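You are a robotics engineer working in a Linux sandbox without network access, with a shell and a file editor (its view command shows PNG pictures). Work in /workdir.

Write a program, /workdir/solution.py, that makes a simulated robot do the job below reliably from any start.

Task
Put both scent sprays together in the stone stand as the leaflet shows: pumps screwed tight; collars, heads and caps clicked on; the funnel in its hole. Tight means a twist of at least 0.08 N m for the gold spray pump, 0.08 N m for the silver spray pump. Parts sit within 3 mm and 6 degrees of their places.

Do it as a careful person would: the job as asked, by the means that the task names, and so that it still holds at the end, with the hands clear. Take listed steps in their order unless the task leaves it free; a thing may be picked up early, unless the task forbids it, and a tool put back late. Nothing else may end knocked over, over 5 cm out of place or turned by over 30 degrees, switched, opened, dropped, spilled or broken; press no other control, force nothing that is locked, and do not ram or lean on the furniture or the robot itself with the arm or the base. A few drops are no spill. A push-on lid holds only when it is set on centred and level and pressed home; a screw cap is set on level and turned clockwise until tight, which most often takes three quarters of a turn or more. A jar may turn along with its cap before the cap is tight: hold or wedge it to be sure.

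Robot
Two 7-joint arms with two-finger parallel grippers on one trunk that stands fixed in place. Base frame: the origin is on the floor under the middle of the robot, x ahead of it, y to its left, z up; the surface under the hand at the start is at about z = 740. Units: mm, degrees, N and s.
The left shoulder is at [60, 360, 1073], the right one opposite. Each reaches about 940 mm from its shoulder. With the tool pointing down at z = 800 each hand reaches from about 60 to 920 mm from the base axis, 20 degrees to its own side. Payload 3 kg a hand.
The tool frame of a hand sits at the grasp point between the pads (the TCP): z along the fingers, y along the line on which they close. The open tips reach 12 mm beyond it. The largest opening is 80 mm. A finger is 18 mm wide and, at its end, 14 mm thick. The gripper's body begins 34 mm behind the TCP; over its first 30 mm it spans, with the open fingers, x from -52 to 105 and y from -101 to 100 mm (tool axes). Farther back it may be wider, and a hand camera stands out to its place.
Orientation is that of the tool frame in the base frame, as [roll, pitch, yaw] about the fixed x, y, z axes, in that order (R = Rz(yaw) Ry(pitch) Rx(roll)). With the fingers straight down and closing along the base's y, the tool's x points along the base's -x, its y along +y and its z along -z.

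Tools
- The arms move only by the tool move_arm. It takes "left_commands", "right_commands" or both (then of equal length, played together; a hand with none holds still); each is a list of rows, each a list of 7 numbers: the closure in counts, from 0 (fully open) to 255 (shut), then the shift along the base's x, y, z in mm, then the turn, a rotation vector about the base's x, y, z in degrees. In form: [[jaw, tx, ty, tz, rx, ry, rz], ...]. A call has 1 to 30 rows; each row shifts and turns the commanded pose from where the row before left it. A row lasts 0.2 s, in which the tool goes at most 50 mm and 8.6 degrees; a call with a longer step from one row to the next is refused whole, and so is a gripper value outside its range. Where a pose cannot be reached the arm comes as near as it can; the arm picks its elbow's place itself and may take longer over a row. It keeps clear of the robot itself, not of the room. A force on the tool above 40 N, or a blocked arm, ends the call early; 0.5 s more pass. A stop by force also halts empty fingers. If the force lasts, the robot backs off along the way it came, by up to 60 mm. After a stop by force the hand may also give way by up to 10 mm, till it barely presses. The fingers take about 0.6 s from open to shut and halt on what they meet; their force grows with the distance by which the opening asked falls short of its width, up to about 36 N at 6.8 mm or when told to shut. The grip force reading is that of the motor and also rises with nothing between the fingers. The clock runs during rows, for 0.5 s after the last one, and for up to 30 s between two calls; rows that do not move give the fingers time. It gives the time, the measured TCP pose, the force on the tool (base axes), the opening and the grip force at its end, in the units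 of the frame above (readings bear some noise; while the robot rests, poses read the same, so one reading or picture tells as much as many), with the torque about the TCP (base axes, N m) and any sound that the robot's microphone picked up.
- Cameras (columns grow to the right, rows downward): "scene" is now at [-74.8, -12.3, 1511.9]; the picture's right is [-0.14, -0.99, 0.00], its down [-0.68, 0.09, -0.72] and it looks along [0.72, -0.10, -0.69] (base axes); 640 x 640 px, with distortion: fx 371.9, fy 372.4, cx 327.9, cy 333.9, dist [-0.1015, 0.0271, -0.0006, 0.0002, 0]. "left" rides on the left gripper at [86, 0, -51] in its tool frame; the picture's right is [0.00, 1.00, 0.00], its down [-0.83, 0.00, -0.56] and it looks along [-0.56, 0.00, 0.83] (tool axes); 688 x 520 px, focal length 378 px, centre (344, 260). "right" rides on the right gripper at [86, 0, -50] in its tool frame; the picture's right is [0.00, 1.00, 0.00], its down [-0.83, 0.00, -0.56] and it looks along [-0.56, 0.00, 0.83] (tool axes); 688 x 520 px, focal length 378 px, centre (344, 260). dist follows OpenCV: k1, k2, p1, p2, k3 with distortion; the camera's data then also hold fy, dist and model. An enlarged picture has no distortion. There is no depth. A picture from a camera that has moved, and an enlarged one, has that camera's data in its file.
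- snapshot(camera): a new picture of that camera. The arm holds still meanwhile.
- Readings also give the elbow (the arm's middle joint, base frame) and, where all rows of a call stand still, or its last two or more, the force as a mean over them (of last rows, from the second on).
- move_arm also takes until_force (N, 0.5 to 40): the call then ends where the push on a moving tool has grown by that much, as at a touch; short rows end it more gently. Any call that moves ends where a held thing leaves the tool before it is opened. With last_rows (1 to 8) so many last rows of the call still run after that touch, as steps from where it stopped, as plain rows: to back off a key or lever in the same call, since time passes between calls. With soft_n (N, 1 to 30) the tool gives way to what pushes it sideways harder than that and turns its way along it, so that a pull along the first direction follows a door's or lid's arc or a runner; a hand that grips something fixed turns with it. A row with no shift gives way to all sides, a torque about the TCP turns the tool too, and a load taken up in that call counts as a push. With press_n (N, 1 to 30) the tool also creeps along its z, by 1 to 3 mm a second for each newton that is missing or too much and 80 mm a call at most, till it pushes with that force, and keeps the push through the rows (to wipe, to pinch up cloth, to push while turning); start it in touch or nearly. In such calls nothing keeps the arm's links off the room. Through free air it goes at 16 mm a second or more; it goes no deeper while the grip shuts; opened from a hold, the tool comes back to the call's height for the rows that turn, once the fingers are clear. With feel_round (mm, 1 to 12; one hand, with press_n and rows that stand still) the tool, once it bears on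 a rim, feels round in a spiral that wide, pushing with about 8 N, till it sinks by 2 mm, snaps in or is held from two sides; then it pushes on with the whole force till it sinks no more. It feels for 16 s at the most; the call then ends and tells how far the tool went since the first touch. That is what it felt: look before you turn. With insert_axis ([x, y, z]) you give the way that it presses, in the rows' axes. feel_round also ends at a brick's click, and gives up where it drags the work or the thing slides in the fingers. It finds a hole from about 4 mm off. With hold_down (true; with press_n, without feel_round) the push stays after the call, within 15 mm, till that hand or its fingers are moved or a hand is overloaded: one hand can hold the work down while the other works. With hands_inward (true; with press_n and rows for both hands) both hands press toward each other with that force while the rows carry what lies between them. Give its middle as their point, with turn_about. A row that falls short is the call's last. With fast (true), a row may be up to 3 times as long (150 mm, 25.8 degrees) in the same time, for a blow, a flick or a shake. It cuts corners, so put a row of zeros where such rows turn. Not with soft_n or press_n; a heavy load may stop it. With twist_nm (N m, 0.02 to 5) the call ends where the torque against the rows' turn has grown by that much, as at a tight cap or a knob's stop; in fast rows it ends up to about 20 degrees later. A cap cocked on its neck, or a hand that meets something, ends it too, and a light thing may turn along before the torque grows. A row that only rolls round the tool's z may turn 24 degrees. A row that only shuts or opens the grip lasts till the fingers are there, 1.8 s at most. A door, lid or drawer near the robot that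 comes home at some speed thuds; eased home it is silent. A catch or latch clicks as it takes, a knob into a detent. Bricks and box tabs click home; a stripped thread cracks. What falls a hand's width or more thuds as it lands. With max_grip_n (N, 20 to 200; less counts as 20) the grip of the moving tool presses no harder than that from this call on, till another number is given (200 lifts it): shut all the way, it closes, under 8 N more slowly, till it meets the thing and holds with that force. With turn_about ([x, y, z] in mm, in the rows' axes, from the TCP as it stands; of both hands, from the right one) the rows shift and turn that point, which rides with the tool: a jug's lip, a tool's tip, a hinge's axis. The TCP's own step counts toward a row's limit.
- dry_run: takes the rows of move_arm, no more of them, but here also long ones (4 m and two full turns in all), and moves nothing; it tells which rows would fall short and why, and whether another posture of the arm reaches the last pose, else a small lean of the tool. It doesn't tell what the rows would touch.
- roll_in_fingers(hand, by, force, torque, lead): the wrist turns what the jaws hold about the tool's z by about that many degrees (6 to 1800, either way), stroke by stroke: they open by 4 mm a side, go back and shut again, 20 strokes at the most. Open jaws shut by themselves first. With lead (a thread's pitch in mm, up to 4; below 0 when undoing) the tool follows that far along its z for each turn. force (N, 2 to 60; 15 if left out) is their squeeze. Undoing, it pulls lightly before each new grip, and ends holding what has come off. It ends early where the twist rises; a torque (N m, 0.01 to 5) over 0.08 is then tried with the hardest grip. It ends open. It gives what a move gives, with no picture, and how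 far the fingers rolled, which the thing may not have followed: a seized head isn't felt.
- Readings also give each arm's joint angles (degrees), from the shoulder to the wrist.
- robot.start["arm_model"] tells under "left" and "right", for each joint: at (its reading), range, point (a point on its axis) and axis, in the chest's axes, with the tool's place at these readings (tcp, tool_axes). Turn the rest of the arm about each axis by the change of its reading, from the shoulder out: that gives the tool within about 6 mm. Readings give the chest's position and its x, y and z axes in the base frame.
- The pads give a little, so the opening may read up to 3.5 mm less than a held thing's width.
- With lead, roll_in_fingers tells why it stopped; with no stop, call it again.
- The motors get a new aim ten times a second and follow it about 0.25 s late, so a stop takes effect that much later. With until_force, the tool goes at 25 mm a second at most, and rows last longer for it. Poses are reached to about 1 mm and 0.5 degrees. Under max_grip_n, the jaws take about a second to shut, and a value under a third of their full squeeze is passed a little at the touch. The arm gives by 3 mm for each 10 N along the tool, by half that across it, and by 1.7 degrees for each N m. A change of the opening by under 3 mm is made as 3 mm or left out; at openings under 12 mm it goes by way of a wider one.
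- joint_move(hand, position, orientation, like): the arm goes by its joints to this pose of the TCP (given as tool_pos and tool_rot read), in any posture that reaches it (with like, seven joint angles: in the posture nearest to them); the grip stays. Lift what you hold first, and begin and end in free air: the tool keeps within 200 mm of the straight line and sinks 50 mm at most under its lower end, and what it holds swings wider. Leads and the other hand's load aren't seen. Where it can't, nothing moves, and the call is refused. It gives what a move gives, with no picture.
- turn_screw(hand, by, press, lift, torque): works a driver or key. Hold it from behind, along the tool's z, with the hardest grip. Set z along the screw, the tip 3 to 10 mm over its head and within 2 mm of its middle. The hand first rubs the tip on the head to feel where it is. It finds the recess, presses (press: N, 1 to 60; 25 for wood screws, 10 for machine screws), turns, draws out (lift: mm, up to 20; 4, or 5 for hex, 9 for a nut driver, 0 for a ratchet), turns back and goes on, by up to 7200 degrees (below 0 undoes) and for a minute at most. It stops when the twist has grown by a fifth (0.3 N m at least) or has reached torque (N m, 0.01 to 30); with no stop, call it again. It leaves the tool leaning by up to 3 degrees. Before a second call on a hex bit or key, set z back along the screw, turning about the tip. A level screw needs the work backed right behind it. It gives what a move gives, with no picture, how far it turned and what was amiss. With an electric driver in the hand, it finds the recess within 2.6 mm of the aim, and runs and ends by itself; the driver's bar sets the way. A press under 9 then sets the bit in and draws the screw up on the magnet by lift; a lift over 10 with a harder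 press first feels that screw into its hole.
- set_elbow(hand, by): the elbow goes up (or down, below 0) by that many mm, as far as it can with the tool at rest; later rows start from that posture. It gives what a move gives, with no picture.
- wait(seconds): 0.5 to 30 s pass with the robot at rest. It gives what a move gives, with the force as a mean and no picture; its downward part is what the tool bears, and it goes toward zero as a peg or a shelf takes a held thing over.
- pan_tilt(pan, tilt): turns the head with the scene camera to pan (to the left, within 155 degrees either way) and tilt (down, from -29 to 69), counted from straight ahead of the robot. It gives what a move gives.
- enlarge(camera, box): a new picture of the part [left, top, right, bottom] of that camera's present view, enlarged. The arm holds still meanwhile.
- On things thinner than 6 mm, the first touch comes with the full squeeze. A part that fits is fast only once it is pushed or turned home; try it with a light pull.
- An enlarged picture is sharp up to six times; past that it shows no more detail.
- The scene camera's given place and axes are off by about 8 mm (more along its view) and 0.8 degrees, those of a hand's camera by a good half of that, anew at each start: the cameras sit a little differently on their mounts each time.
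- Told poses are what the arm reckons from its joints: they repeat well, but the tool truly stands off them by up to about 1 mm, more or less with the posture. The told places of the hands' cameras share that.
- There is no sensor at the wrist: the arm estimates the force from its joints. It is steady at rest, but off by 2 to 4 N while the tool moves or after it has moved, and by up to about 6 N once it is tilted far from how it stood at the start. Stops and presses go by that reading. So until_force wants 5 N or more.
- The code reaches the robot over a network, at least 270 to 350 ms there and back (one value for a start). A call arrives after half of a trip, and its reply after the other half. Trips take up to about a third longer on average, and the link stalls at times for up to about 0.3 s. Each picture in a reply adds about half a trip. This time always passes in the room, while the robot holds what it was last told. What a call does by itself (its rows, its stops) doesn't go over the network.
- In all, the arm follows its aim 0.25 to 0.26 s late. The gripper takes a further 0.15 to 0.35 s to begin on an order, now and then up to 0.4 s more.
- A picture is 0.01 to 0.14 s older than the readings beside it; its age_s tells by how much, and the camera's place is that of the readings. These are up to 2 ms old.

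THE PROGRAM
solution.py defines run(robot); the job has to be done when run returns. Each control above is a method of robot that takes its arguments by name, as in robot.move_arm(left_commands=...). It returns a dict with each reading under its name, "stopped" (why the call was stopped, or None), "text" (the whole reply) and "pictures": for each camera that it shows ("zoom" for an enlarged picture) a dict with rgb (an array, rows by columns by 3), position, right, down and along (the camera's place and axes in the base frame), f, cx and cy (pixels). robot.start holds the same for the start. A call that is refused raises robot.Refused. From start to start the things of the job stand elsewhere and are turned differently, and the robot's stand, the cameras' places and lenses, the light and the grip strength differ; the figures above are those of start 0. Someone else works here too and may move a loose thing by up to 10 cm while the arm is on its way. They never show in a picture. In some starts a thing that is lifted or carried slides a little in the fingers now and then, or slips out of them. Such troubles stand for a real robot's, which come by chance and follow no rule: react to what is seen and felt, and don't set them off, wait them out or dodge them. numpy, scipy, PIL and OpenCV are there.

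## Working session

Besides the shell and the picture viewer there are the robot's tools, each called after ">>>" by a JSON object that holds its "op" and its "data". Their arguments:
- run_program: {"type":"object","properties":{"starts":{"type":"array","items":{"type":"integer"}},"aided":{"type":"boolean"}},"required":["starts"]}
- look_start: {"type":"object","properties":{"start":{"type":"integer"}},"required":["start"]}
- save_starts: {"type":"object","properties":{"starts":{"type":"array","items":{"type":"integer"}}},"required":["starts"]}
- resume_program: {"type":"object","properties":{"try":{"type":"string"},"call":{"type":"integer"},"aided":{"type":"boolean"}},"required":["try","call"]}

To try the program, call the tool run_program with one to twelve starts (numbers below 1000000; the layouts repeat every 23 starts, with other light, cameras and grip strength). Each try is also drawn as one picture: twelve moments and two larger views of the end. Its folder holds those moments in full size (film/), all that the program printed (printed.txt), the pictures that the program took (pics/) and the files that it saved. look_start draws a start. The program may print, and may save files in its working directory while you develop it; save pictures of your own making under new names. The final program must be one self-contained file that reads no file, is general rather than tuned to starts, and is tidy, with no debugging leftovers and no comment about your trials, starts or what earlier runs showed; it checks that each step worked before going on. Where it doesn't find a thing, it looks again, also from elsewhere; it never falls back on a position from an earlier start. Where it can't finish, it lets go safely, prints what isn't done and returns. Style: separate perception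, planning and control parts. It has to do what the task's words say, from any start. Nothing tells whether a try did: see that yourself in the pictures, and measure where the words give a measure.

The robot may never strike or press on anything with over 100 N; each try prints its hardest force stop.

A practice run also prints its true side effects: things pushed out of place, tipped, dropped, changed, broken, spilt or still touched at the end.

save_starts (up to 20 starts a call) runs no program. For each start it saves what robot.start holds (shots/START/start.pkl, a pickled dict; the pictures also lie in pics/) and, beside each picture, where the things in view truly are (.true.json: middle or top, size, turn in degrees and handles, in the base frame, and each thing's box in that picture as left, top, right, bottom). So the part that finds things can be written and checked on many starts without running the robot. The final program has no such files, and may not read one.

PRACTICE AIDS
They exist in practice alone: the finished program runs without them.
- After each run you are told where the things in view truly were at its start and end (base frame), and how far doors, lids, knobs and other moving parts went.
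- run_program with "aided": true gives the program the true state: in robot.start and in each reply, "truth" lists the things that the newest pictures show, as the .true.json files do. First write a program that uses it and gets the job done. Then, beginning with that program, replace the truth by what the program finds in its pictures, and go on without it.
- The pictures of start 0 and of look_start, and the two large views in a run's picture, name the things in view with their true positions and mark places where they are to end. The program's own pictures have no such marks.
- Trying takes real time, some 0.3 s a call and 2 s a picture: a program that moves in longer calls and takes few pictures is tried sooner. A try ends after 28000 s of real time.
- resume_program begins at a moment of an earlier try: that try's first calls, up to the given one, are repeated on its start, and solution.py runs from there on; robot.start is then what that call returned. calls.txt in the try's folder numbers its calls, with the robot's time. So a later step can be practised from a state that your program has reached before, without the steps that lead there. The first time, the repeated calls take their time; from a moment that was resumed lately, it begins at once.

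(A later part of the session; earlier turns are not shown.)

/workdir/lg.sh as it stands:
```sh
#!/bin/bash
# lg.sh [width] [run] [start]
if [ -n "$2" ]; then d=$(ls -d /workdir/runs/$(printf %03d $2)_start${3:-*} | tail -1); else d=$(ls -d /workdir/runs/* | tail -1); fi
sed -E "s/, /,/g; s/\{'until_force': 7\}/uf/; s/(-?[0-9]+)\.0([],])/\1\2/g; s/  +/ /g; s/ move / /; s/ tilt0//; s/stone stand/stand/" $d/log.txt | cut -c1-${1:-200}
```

```bash
cd /workdir && cat ctx.sh; grep -n "STOP" runs/038_start49/log.txt | grep -v "UF\|torque asked" | cut -c1-300; grep -n "STOP" runs/038_start45/log.txt | grep -v "UF\|torque asked" | cut -c1-300
```

```text
#!/bin/bash
# ctx.sh RUN START PATTERN before after [width]
./lg.sh 400 $1 $2 | sed -E 's/ q\[[^]]*\]//' | grep -E -B$4 -A$5 "$3" | cut -c1-${6:-190}
496:  [798] move r 1x j255 [0, 0, 0, 0, 0, 0]  -> [669.9, -311.8, 769.9] F[-1.1, 0.3, 2.3] w32.5 q[12, 39, -8, 112, 10, 30, -47] STOP  the force on the tool passed its limit at 40 N (the readings are from after the stop) 
455:  [835] move l 8x j255 [0.0, 0.0, 119.3, 0.0, 0.0, 0.0]  -> [798.4, -61.6, 833.5] F[1.6, 1.0, 3.2] w17.3 q[39, 65, -12, 61, -11, 30, 44] STOP  the held thing left the tool 
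471:  [865] move r 1x j255 [0, 0, 0, 0, 0, 0]  -> [793.8, -32.5, 759.5] F[-1.1, 1.5, 0.1] w26.6 q[17, 67, 11, 65, -21, 36, 20] STOP  the force on the tool passed its limit at 40 N (the readings are from after the stop) 
518:  [954] move l 9x j255 [0.0, 0.0, 134.0, 0.0, 0.0, 0.0]  -> [413.0, 30.7, 892.4] F[-0.4, 2.1, 2.2] w0.0 q[52, 32, 0, 103, -20, 94, -17] STOP  the held thing left the tool {'heard': 'thud'}
```

```bash
cd /workdir && sed -n 1,22p runs/038_start60/log.txt | cut -c1-220; echo ...; sed -n 72,100p runs/038_start60/log.txt | cut -c1-220
```

```text
calib 0.75 [ 0.56  1.23 -1.61] [ 0.22 -0.16 -0.4 ] 
leaflet 0.78 [987.0, 164.1, 740.1] lean 0.0 hd 3.2  
calib 0.77 [3.68 3.1  1.13] [ 0.54 -0.59  0.2 ] 
  [9] move r 12x j0 [-99.6, -446.6, 54.6, 0.0, 0.1, -10.1]  -> [379.8, -520.4, 1049.8] F[0.2, 0.6, 0.0] w80.1 q[1, -36, -26, 153, -17, 62, -3]  
  [11] move l 4x j0 [19.7, -117.6, -52.0, 0.0, -8.0, 0.0]  -> [539.4, 189.9, 1039.9] F[0.9, 0.7, -0.1] w80.1 q[6, -8, 14, 135, -1, 46, 20]  
 recog v3 ['pink flacon', 'red cap'] a2748 -> 0.66 pink flacon [683.0, 334.8, 739.9] lean 0.0 hd 7.8  
 recog v4 ['blue flacon', 'blue cap'] a1462 -> 0.69 blue cap [706.0, -38.4, 739.9] lean 0.0 hd -2.0  
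 recog v5 ['blue flacon'] a2019 -> 0.75 blue flacon [896.2, 425.5, 756.7] lean 89.7 hd 29.3  
 recog v6 ['rack'] a12954 -> 0.74 rack [785.8, -68.2, 739.7] lean 0.0 hd 90.2  
 recog v7 ['gold pump', 'gold collar'] a767 -> 0.79 gold collar [591.1, 262.9, 739.9] lean 0.0 hd 0.1  (1.0s)
 recog v8 ['gold pump', 'gold head'] a240 -> 0.77 gold head [532.0, 268.6, 739.9] lean 0.0 hd -1.3  
 recog v9 ['gold pump'] a404 -> 0.59 gold pump [830.7, 295.4, 750.5] lean 90.2 hd -128.1  
 recog v10 ['stone stand'] a14432 -> 0.69 stone stand [632.6, 64.2, 739.4] lean 0.0 hd -170.6  
 recog v11 ['silver pump', 'silver collar', 'silver head', 'funnel'] a505 -> 0.55 silver pump [651.3, -37.1, 750.8] lean 90.5 hd -87.1  (1.7s)
 recog v12 ['silver collar', 'funnel'] a722 -> 0.72 funnel [784.0, -121.5, 782.4] lean 0.0 hd 0.4  (1.7s)
 recog v13 ['silver collar', 'silver head'] a133 -> 0.57 silver head [688.3, -119.0, 739.9] lean 0.0 hd -0.3  
  [30] move l 10x j0 [-159.4, 330.1, 10.1, -0.7, 7.8, 10.1]  -> [381.5, 519.2, 1050.6] F[0.9, -0.5, 0.0] w80.1 q[-13, -34, -13, 154, -8, 59, -10]  
  [34] move r 10x j0 [160.2, 330.4, -9.8, -0.9, -8.1, 9.8]  -> [539.9, -191.2, 1040.1] F[-1.3, 1.2, 0.6] w80.1 q[21, -8, -1, 135, -4, 46, 23]  
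  [39] move r 10x j0 [-159.9, -328.8, 9.9, 0.7, 8.1, -9.9]  -> [380.9, -518.4, 1050.2] F[-0.1, 0.6, -0.3] w80.1 q[1, -36, -26, 153, -17, 62, -2]  
  [43] move l 10x j0 [48.5, -369.2, -10.6, -0.6, 8.4, -9.9]  -> [430.0, 151.4, 1039.7] F[0.1, 0.1, 0.7] w80.1 q[10, -16, 17, 138, 9, 64, 22]  
 recog v16 ['red cap'] a1455 -> 0.76 red cap [495.9, -13.4, 739.9] lean 0.0 hd 0.9  
 recog v17 ['silver collar'] a636 -> 0.64 silver collar [475.3, 358.5, 740.0] lean 0.0 hd -0.4  
...
 seated pink flacon v25 s0.64 True [ 0.5  -0.04  0.04]  
== approach blue flacon 
plan blue flacon: NONE (1.6s)
== look_from_above blue flacon
  [103] move l 4x j115 [0.0, 0.0, 47.9, 0.0, 0.0, 0.0]  -> [683.1, 71.9, 888.0] F[0.8, -0.6, -0.2] w43.8 q[11, 35, 14, 99, -2, 42, -58]  
  [107] move l 13x j0 [242.7, 370.3, -0.3, -13.0, -15.0, 81.4]  -> [926.7, 442.8, 888.8] F[0.6, -1.4, -0.7] w79.8 q[-2, 63, -6, 57, 14, 31, -14]  
PRINT blue flacon: the blue flacon isn't where it was
  [111] move l 11x j0 [-286.7, -22.8, 71.2, 11.0, 15.3, -69.8]  -> [639.5, 419.5, 959.3] F[0.9, -0.8, 0.1] w79.8 q[-20, 13, 13, 120, 10, 45, -84]  
  [115] move l 9x j0 [20.5, -89.5, 80.7, 6.1, 7.6, 59.6]  -> [660.2, 330.4, 1039.9] F[0.5, 0.5, -0.9] w79.8 q[-6, 11, 9, 110, -2, 60, -6]  
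 recog v29 ['blue flacon'] a2713 -> 0.69 blue flacon [909.5, 432.4, 739.9] lean 0.0 hd 28.3  
== approach blue flacon 
plan blue flacon: left away slant 30.0 o[0. 0. 3.] c0.0 start [908.2 433.2 776.5 -30.   30. ] end [ 421.1  141.1  776.6 -135.    30. ] (1.4s)
  [122] move l 9x j0 [248.0, 102.8, -181.0, -10.4, -27.9, -19.9]  -> [908.4, 432.8, 860.3] F[1.5, -0.4, -0.8] w79.8 q[-18, 64, 19, 59, 5, 35, -47]  
 recog v31 ['blue flacon'] a2815 -> 0.72 blue flacon [909.7, 429.5, 739.8] lean 0.0 hd 28.1  
 track blue flacon v32 s0.72 moved 0.39 [909.9, 429.4, 739.5] lean 0.0 hd 28.1  
  [127] move l 1x j55 [0, 0, 0, 0, 0, 0]  -> [908.7, 432.2, 859.4] F[1.0, -0.2, 0.4] w62.6 q[-18, 65, 19, 59, 5, 35, -47]  
  [128] move l 2x j55 [-0.1, -2.1, -23.9, 0.0, -0.0, 0.2]  -> [909.0, 431.0, 835.1] F[1.4, -0.3, 0.1] w62.6 q[-18, 68, 19, 57, 5, 34, -47]  
  [132] move l 15x j55 [-0.4, -0.9, -59.0, 0.0, -0.0, 0.2] {'until_force': 7} -> [909.2, 429.1, 777.7] F[0.3, -0.3, 3.0] w62.6 q[-16, 76, 19, 51, 5, 32, -49]  
 track blue flacon v33 s0.79 moved 0.94 [910.7, 428.9, 739.9] lean 0.0 hd 27.2  
  [134] move l 1x j55 [0.1, 0.3, -0.6, -0.0, 0.1, 0.1] {'until_force': 7} -> [908.7, 429.4, 777.4] F[0.3, -0.4, 3.6] w62.6 q[-16, 76, 19, 51, 5, 33, -48]  
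 track blue flacon v34 s0.79 moved 0.23 [910.5, 429.1, 739.8] lean 0.0 hd 27.7  
  [136] move l 1x j255 [0, 0, 0, 0, 0, 0]  -> [908.6, 429.7, 777.1] F[1.4, -0.5, 3.6] w46.5 q[-16, 76, 19, 51, 5, 33, -48]  
 taken o[16.89  0.26 33.25] 
== set_down left blue flacon 
  [138] move l 3x j255 [0.0, 0.0, 31.2, 0.0, 0.0, 0.0]  -> [909.3, 429.9, 807.5] F[1.4, -1.0, -2.1] w46.5 q[-17, 71, 19, 54, 5, 33, -47]  
  [142] move l 16x j255 [-488.2, -288.8, 0.8, 0.1, -0.2, -105.3]  -> [421.0, 139.8, 807.0] F[0.4, 1.9, -0.7] w46.5 q[-44, 38, 60, 144, -11, 33, -110]  
  [146] move l 15x j255 [0.0, 0.0, -31.1, 0.0, 0.0, 0.0] {'until_force': 7} -> [420.7, 139.7, 777.6] F[-0.4, 0.3, 0.1] w46.5 q[-39, 41, 54, 142, -14, 29, -110] STOP  UF 
  [148] move l 1x j75 [0, 0, 0, 0, 0, 0]  -> [420.7, 139.7, 777.5] F[-0.7, 0.5, 0.5] w56.3 q[-39, 41, 54, 142, -14, 29, -110]  
  [150] move l 8x j75 [0.0, 0.0, 56.8, 0.0, 0.0, 0.0]  -> [420.5, 139.9, 834.6] F[-0.1, 1.3, -1.6] w56.3 q[-49, 35, 66, 145, -9, 36, -110]  
```

```bash
cd /workdir && sed -n 485,500p runs/038_start49/log.txt | cut -c1-220; echo ...; sed -n 452,530p runs/038_start45/log.txt | cut -c1-220
```

```text
 seated red cap v130 s0.81 True [0.12 0.1  0.18]  
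== approach blue cap 
plan blue cap: right seat slant 0.0 o[ 0.    0.   29.75] c0.2 start [ 671.  -313.1  769.7   45.     0. ] end [535.9 109.6 843.9  90.    0. ] 
  [786] move r 1x j119 [0.0, 0.0, 10.4, 0.0, 0.0, 0.0]  -> [474.8, 74.5, 880.5] F[-0.1, 2.5, 0.1] w42.5 q[41, 25, 7, 114, -15, 45, -62]  
  [789] move r 11x j0 [196.2, -387.6, 0.1, 7.1, -0.9, -75.3]  -> [670.2, -312.6, 880.7] F[-1.0, 1.9, 0.2] w80.1 q[15, 26, -11, 113, 8, 41, -46]  
 recog v132 ['blue cap'] a1159 -> 0.70 blue cap [670.2, -312.7, 739.9] lean 0.0 hd 0.9  
 track blue cap v133 s0.73 moved 0.15 [670.3, -312.6, 739.7] lean 0.0 hd 1.3  
  [792] move r 1x j99 [0, 0, 0, 0, 0, 0]  -> [670.2, -313.0, 880.5] F[-0.6, 1.5, 0.0] w49.0 q[15, 26, -11, 114, 7, 41, -45]  
  [794] move r 5x j99 [0.1, 0.4, -81.6, -0.1, -0.0, 0.1]  -> [670.7, -312.3, 798.9] F[0.2, 1.2, 0.4] w49.0 q[13, 35, -9, 112, 10, 33, -47]  
  [796] move r 8x j99 [-0.4, -0.3, -29.4, -0.1, -0.0, 0.1] {'until_force': 7} -> [670.0, -311.9, 769.7] F[-0.1, 0.4, 1.6] w49.0 q[13, 39, -8, 112, 10, 30, -47]  
 track blue cap v134 s0.72 moved 0.43 [670.3, -313.0, 739.9] lean 0.0 hd 2.8  
  [798] move r 1x j255 [0, 0, 0, 0, 0, 0]  -> [669.9, -311.8, 769.9] F[-1.1, 0.3, 2.3] w32.5 q[12, 39, -8, 112, 10, 30, -47] STOP  the force on the tool passed its limit at 40 N (the readings are from after the stop) 
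 taken o[ 0.61 -0.04 29.95] 
== deliver right blue cap
plan blue cap: right seat slant 0.1 o[ 0.61 -0.04 29.95] c0.0 start None end [535.9 110.1 844.1  90.    0.1] 
  [801] move r 8x j255 [0.0, 0.0, 119.3, 0.0, 0.0, 0.0]  -> [670.0, -312.3, 889.4] F[-0.6, 0.9, 0.1] w32.6 q[14, 25, -10, 114, 6, 42, -45]  
...
 taken o[12.56  0.16 26.78] 
== deliver left red cap
plan red cap: left seat slant 30.0 o[12.56  0.16 26.78] c0.0 start None end [690.  168.5 842.4 -75.   30. ] 
  [835] move l 8x j255 [0.0, 0.0, 119.3, 0.0, 0.0, 0.0]  -> [798.4, -61.6, 833.5] F[1.6, 1.0, 3.2] w17.3 q[39, 65, -12, 61, -11, 30, 44] STOP  the held thing left the tool 
PRINT red cap: it slipped out of the fingers
  [836] move l 1x j255 [0, 0, 0, 0, 0, 0]  -> [798.3, -61.6, 833.2] F[2.6, 1.4, 2.0] w0.0 q[39, 65, -12, 61, -11, 30, 44]  
  [838] move l 4x j255 [0.0, 0.0, 48.2, 0.0, 0.0, 0.0]  -> [798.3, -61.3, 880.9] F[1.9, 1.6, 1.0] w0.0 q[39, 60, -12, 64, -11, 32, 43]  
  [843] move l 19x j0 [-418.3, 581.3, 169.1, -2.0, 30.0, 10.2]  -> [380.3, 519.6, 1050.5] F[-0.4, 1.6, 1.7] w80.0 q[6, -38, -31, 153, -21, 62, 1]  
  [847] move r 14x j0 [239.5, 479.9, -9.9, -0.0, 0.2, 50.1]  -> [619.7, -39.8, 1041.2] F[-0.6, 0.3, 1.8] w80.0 q[6, 20, 27, 98, -10, 64, -4]  
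 recog v119 ['red cap'] a1138 -> 0.72 red cap [799.0, -52.0, 757.1] lean 90.2 hd 103.6  
== approach red cap 
plan red cap: right away slant 15.0 o[0. 0. 3.] c0.0 start [793.3 -31.8 759.9  15.   15. ] end [600.  -40.8 760.   90.   15. ] (2.3s)
  [855] move r 7x j0 [173.6, 8.0, -213.8, 7.0, -13.5, -24.9]  -> [792.9, -32.5, 826.4] F[-1.3, 1.9, 1.3] w80.0 q[15, 58, 13, 70, -20, 39, 20]  
 recog v121 ['red cap'] a1308 -> 0.74 red cap [798.0, -52.2, 756.7] lean 90.3 hd 103.2  
 track red cap v122 s0.78 moved 0.84 [798.7, -52.0, 756.1] lean 90.1 hd 103.5  
  [858] move r 1x j55 [0, 0, 0, 0, 0, 0]  -> [792.8, -32.4, 826.5] F[-1.4, 1.9, 1.6] w63.0 q[15, 58, 13, 70, -20, 39, 20]  
  [860] move r 2x j55 [0.2, 0.6, -31.3, -0.1, 0.2, -0.4]  -> [793.2, -30.9, 796.2] F[-1.2, 1.4, 1.5] w63.0 q[16, 62, 12, 68, -20, 37, 20]  
  [863] move r 10x j55 [-0.2, -0.9, -37.2, -0.1, 0.2, 0.1] {'until_force': 7} -> [793.4, -32.3, 758.8] F[-1.6, 1.7, 2.6] w63.0 q[17, 67, 11, 65, -21, 36, 21]  
 track red cap v123 s0.79 moved 0.59 [799.0, -51.8, 756.6] lean 89.9 hd 103.6  
  [865] move r 1x j255 [0, 0, 0, 0, 0, 0]  -> [793.8, -32.5, 759.5] F[-1.1, 1.5, 0.1] w26.6 q[17, 67, 11, 65, -21, 36, 20] STOP  the force on the tool passed its limit at 40 N (the readings are from after the stop) 
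PRINT red cap: the fingers shut to 26.6 mm, not on the part
  [866] move r 1x j122 [0, 0, 0, 0, 0, 0]  -> [793.5, -32.1, 759.4] F[-2.5, 3.2, 0.5] w41.6 q[17, 67, 11, 65, -21, 36, 20]  
  [869] move r 9x j122 [0.0, 0.0, 121.5, 0.0, 0.0, 0.0]  -> [793.8, -32.4, 880.6] F[-1.6, 1.3, -0.6] w41.6 q[15, 53, 13, 71, -19, 43, 19]  
  [872] move r 6x j0 [-173.8, -7.6, 159.4, -6.4, 13.2, 25.1]  -> [619.7, -40.6, 1039.9] F[1.1, 1.2, 3.3] w79.7 q[7, 20, 26, 99, -10, 63, -4]  
 recog v125 ['red cap'] a497 -> 0.77 red cap [784.7, -17.9, 777.0] lean 180.0 hd 179.7  
== search_for red cap
  [876] move r 6x j0 [165.0, 22.7, -159.0, 8.4, -11.9, -10.0]  -> [784.0, -17.2, 881.4] F[0.5, 0.9, 2.0] w79.7 q[13, 53, 17, 72, -17, 43, 3]  
  [880] move r 11x j0 [0.7, -0.7, -0.5, 0.3, -0.1, 74.9]  -> [785.2, -18.4, 881.7] F[-0.1, 0.1, 0.4] w79.7 q[6, 68, 36, 48, -19, 68, -78]  
 any v127 red cap at [785. -17. 772.] -> 0.77 [784.1, -17.4, 774.6] lean 178.6 hd 26.1 hub [784. -18. 754.]  (3.1s)
== approach red cap 
plan red cap: right stopover slant -135.0 o[-4.77  0.   -1.77] c0.7 start [782.2 -16.3 770.  -30.   44.2] end [415.8  55.8 759.2 105.  -45. ] (3.8s)
  [894] move r 20x j0 [-3.0, 2.1, -54.0, 13.9, -18.1, -135.0]  -> [782.0, -15.9, 828.3] F[-0.5, -0.1, 1.4] w79.7 q[61, 69, -45, 76, -2, 30, 78]  
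 track red cap v128 s0.80 moved 2.06 [784.7, -18.6, 776.1] lean 178.6 hd 27.8  
 track red cap v129 s0.78 moved 0.91 [784.3, -18.0, 776.6] lean 178.6 hd 24.6  
  [897] move r 1x j99 [0, 0, 0, 0, 0, 0]  -> [781.8, -16.2, 827.7] F[-1.8, 0.9, 1.4] w48.6 q[62, 69, -46, 76, -2, 30, 78]  
  [898] move r 2x j99 [0.6, -0.7, -28.7, 0.0, 0.1, 0.0]  -> [782.1, -17.0, 799.4] F[-1.7, 2.5, -2.3] w48.6 q[61, 72, -45, 74, -2, 29, 80]  
  [900] move r 7x j99 [0.3, 0.1, -27.4, -0.0, 0.3, 0.1] {'until_force': 7} -> [782.4, -17.3, 771.4] F[-2.4, 3.7, 0.5] w48.6 q[59, 75, -44, 72, -2, 29, 81]  
 track red cap v130 s0.72 moved 0.79 [784.5, -18.5, 776.0] lean 178.6 hd 22.9  
  [903] move r 1x j255 [0, 0, 0, 0, 0, 0]  -> [782.4, -17.1, 771.7] F[-2.4, 3.7, 0.5] w33.0 q[59, 75, -44, 72, -2, 29, 80]  
 taken o[-4.8   0.34 -1.37] 
== set_down right red cap 
  [905] move r 3x j255 [0.0, 0.0, 30.1, 0.0, 0.0, 0.0]  -> [782.4, -17.2, 801.4] F[-3.7, 2.6, -1.2] w33.3 q[60, 72, -44, 74, -2, 29, 79]  
  [911] move r 24x j255 [-366.6, 73.0, 0.4, -42.3, 55.3, 135.0]  -> [415.8, 54.4, 801.9] F[-0.8, 0.9, -1.6] w33.3 q[51, 42, 10, 100, -37, 78, -24]  
  [916] move r 19x j255 [0.0, 0.0, -43.7, 0.0, 0.0, 0.0] {'until_force': 7} -> [415.5, 55.6, 759.5] F[-1.4, 0.4, 1.1] w33.3 q[51, 47, 9, 98, -38, 76, -22] STOP  UF 
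  [917] move r 1x j117 [0, 0, 0, 0, 0, 0]  -> [415.5, 55.6, 759.5] F[-1.4, 0.4, 0.7] w43.2 q[51, 47, 9, 98, -38, 76, -22]  
  [919] move r 5x j117 [0.0, 0.0, 34.7, 0.0, 0.0, 0.0]  -> [415.3, 55.0, 794.2] F[-0.5, 0.7, -2.1] w43.2 q[51, 43, 10, 99, -37, 78, -23]  
  [921] move r 1x j255 [0, 0, 0, 0, 0, 0]  -> [415.3, 55.1, 794.0] F[-0.4, 0.7, -2.2] w0.0 q[51, 43, 10, 99, -37, 78, -23]  
  [923] move r 1x j117 [0, 0, 0, 0, 0, 0]  -> [415.3, 55.1, 794.0] F[-0.4, 0.7, -2.2] w43.5 q[51, 43, 10, 99, -37, 78, -23]  
== approach red cap 
plan red cap: left seat slant 37.5 o[16.28  0.   24.22] c0.0 start [422.   31.7 758.7 -74.3 -52.8] end [690.8 168.  842.1 -90.   37.5] 
  [926] move r 1x j117 [0.0, 0.0, 10.1, 0.0, 0.0, 0.0]  -> [415.2, 54.7, 804.1] F[-0.3, -0.8, -1.4] w43.5 q[51, 42, 10, 100, -37, 78, -24]  
  [931] move r 18x j0 [-35.2, -574.7, 245.9, 27.8, -25.7, -114.7]  -> [379.3, -518.8, 1049.8] F[0.7, 1.3, -1.1] w80.0 q[-4, -35, -21, 154, -14, 61, -5]  
  [936] move l 15x j0 [41.7, -487.9, -231.3, 25.8, 41.1, -84.2]  -> [423.1, 32.4, 819.2] F[-1.5, 0.1, 2.4] w80.0 q[52, 42, -2, 99, -18, 90, -16]  
 track red cap v131 s0.77 moved 7.52 [407.3, 59.5, 756.6] lean 90.2 hd -76.5  
 track red cap v132 s0.78 moved 0.29 [407.3, 59.6, 756.3] lean 90.2 hd -76.5  
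plan red cap: left seat slant 37.5 o[16.28  0.   24.22] c0.0 start [414.1  31.2 758.  -76.5 -52.7] end [690.8 168.  842.1 -90.   37.5] 
  [941] move l 1x j0 [-9.0, -1.2, -0.8, -0.4, -0.0, -2.2]  -> [413.5, 30.6, 818.8] F[-0.8, 1.6, 1.5] w80.0 q[52, 40, -1, 102, -19, 88, -16]  
 track red cap v133 s0.79 moved 0.37 [407.5, 59.2, 756.2] lean 90.0 hd -76.6  
  [943] move l 1x j99 [0, 0, 0, 0, 0, 0]  -> [413.5, 30.7, 818.7] F[-0.8, 1.5, 1.5] w49.0 q[52, 40, -1, 102, -19, 88, -16]  
  [945] move l 2x j99 [0.8, 0.2, -23.4, 0.2, -0.1, 0.0]  -> [414.9, 31.0, 795.3] F[-1.0, 1.0, 2.1] w49.0 q[52, 43, -1, 100, -20, 86, -15]  
  [948] move l 10x j99 [-0.6, -0.1, -37.3, -0.3, -0.1, -0.0] {'until_force': 7} -> [413.6, 31.2, 758.2] F[-0.5, 2.0, 0.1] w49.0 q[52, 47, -1, 99, -20, 83, -14]  
 track red cap v134 s0.75 moved 0.65 [407.2, 59.7, 756.5] lean 90.1 hd -76.6  
  [950] move l 1x j255 [0, 0, 0, 0, 0, 0]  -> [413.6, 31.2, 758.3] F[-0.4, 1.9, 0.0] w33.0 q[52, 47, -1, 99, -20, 83, -14]  
 taken o[16.52 -0.   24.19] 
== deliver left red cap
plan red cap: left seat slant 37.9 o[16.52 -0.   24.19] c0.0 start None end [690.8 168.  842.2 -90.   37.9] 
  [954] move l 9x j255 [0.0, 0.0, 134.0, 0.0, 0.0, 0.0]  -> [413.0, 30.7, 892.4] F[-0.4, 2.1, 2.2] w0.0 q[52, 32, 0, 103, -20, 94, -17] STOP  the held thing left the tool {'heard': 'thud'}
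PRINT red cap: it slipped out of the fingers
  [955] move l 1x j255 [0, 0, 0, 0, 0, 0]  -> [413.0, 30.7, 892.3] F[-0.5, 2.2, 2.2] w0.0 q[52, 32, 0, 103, -20, 94, -17]  
  [958] move l 7x j0 [-13.0, 29.3, 107.7, -33.1, -16.3, 26.5]  -> [399.7, 60.3, 999.4] F[-1.2, 0.6, 0.8] w79.7 q[44, -3, -2, 131, -2, 67, -7]  
 recog v136 ['red cap'] a945 -> 0.78 red cap [407.0, 60.9, 757.0] lean 90.0 hd -76.4  
== approach red cap 
plan red cap: left seat slant 52.5 o[21.22  0.   19.28] c0.0 start [413.7  33.2 759.4 -76.4 -37.5] end [690.8 168.5 841.5 -90.   52.5] 
  [963] move l 5x j0 [14.0, -27.1, -180.3, 20.1, 10.0, -26.3]  -> [414.0, 33.3, 819.6] F[0.3, 1.1, 2.3] w79.7 q[48, 31, 1, 114, -18, 70, -16]  
 recog v138 ['red cap'] a1242 -> 0.76 red cap [407.1, 60.8, 756.8] lean 90.0 hd -76.4  
 track red cap v139 s0.79 moved 0.61 [407.0, 60.5, 756.2] lean 89.9 hd -76.5  
  [967] move l 1x j99 [0, 0, 0, 0, 0, 0]  -> [413.6, 33.3, 819.3] F[-0.1, 2.5, 1.0] w48.6 q[49, 31, 0, 114, -17, 70, -16]  
  [968] move l 2x j99 [0.0, -0.6, -23.9, -0.2, 0.1, -0.1]  -> [413.8, 32.7, 796.3] F[-0.9, 1.5, 0.5] w48.6 q[49, 34, 0, 114, -18, 68, -16]  
  [971] move l 10x j99 [-0.2, 0.0, -37.6, -0.2, 0.1, -0.2] {'until_force': 7} -> [413.7, 32.4, 757.6] F[-0.5, 1.9, 1.5] w48.6 q[49, 38, 0, 112, -18, 64, -15]  
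```

```bash
cd /workdir && cat dev/torque.py; grep -n "roll\|== tighten" runs/038_start51/log.txt | cut -c1-330; grep -n "roll_in" runs/038_start51/calls.txt | cut -c1-200
```

```text
class _Done(BaseException): pass
_tighten=Job.tighten
def _measure(s,arm,part):
    ok=_tighten(s,arm,part); R=arm.robot
    try:
        arm.open_to(0); arm.run([[255,0,0,0,0,0,0]]*4)
        def rd(tag):
            r=R.r.wait(seconds=0.6); arm.read(r); R.snapshot(camera=arm.side)
            t=R.truth.get(part.name,{}); b=R.truth.get(part.base.name,{})
            log(tag,'Mz',r[arm.side+'_moment'][2],'grip',r[arm.side+'_grip_force'],'hand',round(r[arm.side+'_tool_rot'][2],1),'pump',t.get('yaw'),'flacon',b.get('yaw'))
        rd('MM 0')
        for d in [-3]*5+[3]*14:
            R.move_arm(**{arm.side+'_commands':[[255,0,0,0,0,0,d]]}); rd(f'MM {d}')
    except Exception: log(traceback.format_exc())
    raise _Done()
Job.tighten=_measure
181:== tighten left gold pump
182:  [323] roll l  {'by': 1045, 'force': 20, 'torque': 0.2, 'lead': 2.0} -> [484.8, -34.3, 828.4] F[-0.3, -0.3, 0.8] w33.0 q[14, 31, 28, 120, -25, 35, -80] STOP the twist at the wrist rose to the torque asked for {'fingers rolled': 925.0, 'strokes': 8}
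183:   roll yaws [] 
184:  [339] roll l  {'by': 120, 'force': 20, 'torque': 0.2, 'lead': 2.0} -> [484.7, -34.4, 828.3] F[3.0, -0.9, 1.8] w32.1 q[9, 33, 34, 119, -30, 36, -107] STOP the twist at the wrist rose to the torque asked for {'fingers rolled': 49.0, 'strokes': 2}
185:   roll yaws [] 
186:  [354] roll l  {'by': 90, 'force': 20, 'torque': 0.2, 'lead': 0.2} -> [484.4, -34.4, 828.3] F[1.5, 1.3, 0.7] w31.9 q[3, 35, 39, 119, -36, 38, -133] STOP the twist at the wrist rose to the torque asked for {'fingers rolled': 48.0, 'strokes': 2}
187:   roll yaws [] 
258:== tighten right silver pump
259:  [514] roll r  {'by': 963, 'force': 20, 'torque': 0.2, 'lead': 2.0} -> [485.1, -104.9, 825.4] F[-0.9, -0.6, -1.1] w32.1 q[21, 18, 9, 138, -8, 24, -34]  {'fingers rolled': 963.0, 'strokes': 8}
260:   roll yaws [] 
261:  [524] roll r  {'by': 90, 'force': 20, 'torque': 0.2, 'lead': 0.2} -> [485.0, -104.6, 825.4] F[-0.4, 0.2, -0.9] w32.1 q[33, 18, -2, 138, 0, 24, 50]  {'fingers rolled': 90.0, 'strokes': 2}
262:   roll yaws [] 
263:  [533] roll r  {'by': 90, 'force': 20, 'torque': 0.2, 'lead': 0.2} -> [485.0, -104.9, 825.8] F[-0.6, -0.6, -1.6] w32.1 q[72, 23, -38, 137, 30, 28, 118]  {'fingers rolled': 90.0, 'strokes': 2}
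264:   roll yaws [] 
265:  [559] roll r  {'by': 90, 'force': 20, 'torque': 0.2, 'lead': 0.2} -> [485.2, -104.5, 825.7] F[-0.4, 0.1, -0.4] w32.1 q[54, 19, -21, 138, 16, 25, 101]  {'fingers rolled': 90.0, 'strokes': 3}
266:   roll yaws [] 
267:  [574] roll r  {'by': 90, 'force': 20, 'torque': 0.2, 'lead': 0.2} -> [485.3, -104.7, 825.9] F[-1.6, -0.9, -1.1] w32.1 q[75, 24, -40, 136, 33, 29, 118]  {'fingers rolled': 90.0, 'strokes': 2}
268:   roll yaws [] 
269:  [596] roll r  {'by': 90, 'force': 20, 'torque': 0.2, 'lead': 0.2} -> [485.6, -105.1, 825.7] F[-0.6, 0.0, -0.8] w32.1 q[62, 21, -28, 137, 22, 26, 96]  {'fingers rolled': 90.0, 'strokes': 2}
270:   roll yaws [] 
271:  [612] roll r  {'by': 90, 'force': 20, 'torque': 0.2, 'lead': 0.2} -> [485.0, -105.6, 825.8] F[-1.0, -0.8, -0.4] w32.1 q[73, 24, -39, 136, 32, 29, 118]  {'fingers rolled': 90.0, 'strokes': 2}
272:   roll yaws [] 
273:  [635] roll r  {'by': 90, 'force': 20, 'torque': 0.2, 'lead': 0.2} -> [485.2, -104.6, 825.9] F[-0.8, 0.0, -1.1] w32.1 q[60, 20, -27, 137, 21, 26, 96]  {'fingers rolled': 90.0, 'strokes': 2}
274:   roll yaws [] 
189:189 322.6 s roll_in_fingers
190:190 338.6 s roll_in_fingers
191:191 354.5 s roll_in_fingers
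250:250 513.9 s roll_in_fingers
251:251 523.5 s roll_in_fingers
252:252 533.4 s roll_in_fingers
253:253 558.7 s roll_in_fingers
254:254 574.0 s roll_in_fingers
255:255 596.5 s roll_in_fingers
256:256 612.3 s roll_in_fingers
257:257 635.1 s roll_in_fingers
```

```bash
cd /workdir && ls runs | tr '\n' ' '; ls runs/034*; cat runs/034*/printed.txt | cut -c1-220 | head -80
```

```text
002_start0 003_start0 004_start0 005_start0 006_start0 007_start0 008_start0 009_start0 010_start0 011_start0 012_start0 013_start0 014_start0 015_start0 016_start0 017_start0 018_start0 019_start0 020_start0 020_start1 021_start0 021_start1 022_start0 023_start2 024_start3 025_start1 025_start2 025_start3 025_start4 026_start1 026_start11 026_start5 026_start6 027_start10 027_start12 027_start13 027_start14 027_start15 027_start7 027_start8 027_start9 028_start16 028_start17 028_start18 028_start19 028_start32 028_start34 028_start37 028_start8 029_start24 029_start25 029_start27 029_start28 029_start29 029_start33 029_start34 029_start35 029_start37 029_start38 030_start23 030_start26 030_start30 030_start31 030_start36 030_start39 030_start40 030_start41 030_start42 030_start46 030_start47 030_start48 031_start26 031_start40 031_start48 032_start26 032_start40 033_start20 033_start21 033_start22 033_start49 033_start50 033_start51 033_start52 033_start53 033_start55 033_start56 033_start57 033_start58 034_start3 034_start4 034_start5 035_start3 035_start4 035_start5 035_start6 036_start7 036_start8 036_start9 037_start4 037_start9 038_start43 038_start44 038_start45 038_start49 038_start51 038_start52 038_start54 038_start59 038_start60 038_start61 038_start62 038_start63 runs/034_start3:
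calls.txt
film
film.png
log.txt
pics
printed.txt
solution.py
views.pkl

runs/034_start4:
calls.txt
film
film.png
log.txt
pics
printed.txt
solution.py
views.pkl

runs/034_start5:
calls.txt
film
film.png
log.txt
pics
printed.txt
solution.py
views.pkl
cwd /workdir/runs/034_start3 0
gold pump: it isn't on its seat
gold pump: it isn't on its seat
gold pump: it isn't on its seat
gold pump: the left hand didn't get there (out of reach)
gold pump: it isn't on its seat
gold pump: it isn't on its seat
#### FAILED gold pump T[705.0, 78.0] [745.0, 779.0] tilt96
the left hand didn't get there (out of reach)
#### NOT DROPPED silver pump
gold head: the gold head isn't where it was
gold head: the gold head isn't where it was
gold head: the gold head isn't where it was
gold head: the gold head isn't where it was
gold head: the gold head isn't where it was
gold head: the gold head isn't where it was
gold head: the gold head isn't where it was
#### FAILED gold head T[686.0, 67.0] [769.0, 787.0] tilt7
#### FETCHED funnel tries 1
#### FETCHED blue cap tries 1
cwd /workdir/runs/034_start4 1
#### FETCHED silver pump tries 2
gold pump: it slipped out of the fingers
#### FETCHED gold pump tries 2
the right hand didn't get there (out of reach)
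#### NOT DROPPED red cap
#### FETCHED silver collar tries 1
#### FETCHED blue flacon tries 1
cwd /workdir/runs/034_start5 2
#### FETCHED gold collar tries 1
silver head: the silver head isn't where it was
silver head: the silver head isn't where it was
silver head: the silver head isn't where it was
silver head: the silver head isn't where it was
silver head: the silver head isn't where it was
silver head: the silver head isn't where it was
silver head: the silver head isn't where it was
#### FAILED silver head T[528.0, -88.0] [740.0, 756.0] tilt0
#### FETCHED gold pump tries 1
#### FETCHED funnel tries 1
pink flacon: the pink flacon isn't where it was
pink flacon: the pink flacon isn't where it was
pink flacon: the pink flacon isn't where it was
pink flacon: the pink flacon isn't where it was
pink flacon: the pink flacon isn't where it was
pink flacon: the pink flacon isn't where it was
pink flacon: the pink flacon isn't where it was
#### FAILED pink flacon T[486.0, -36.0] [762.0, 843.0] tilt11
```

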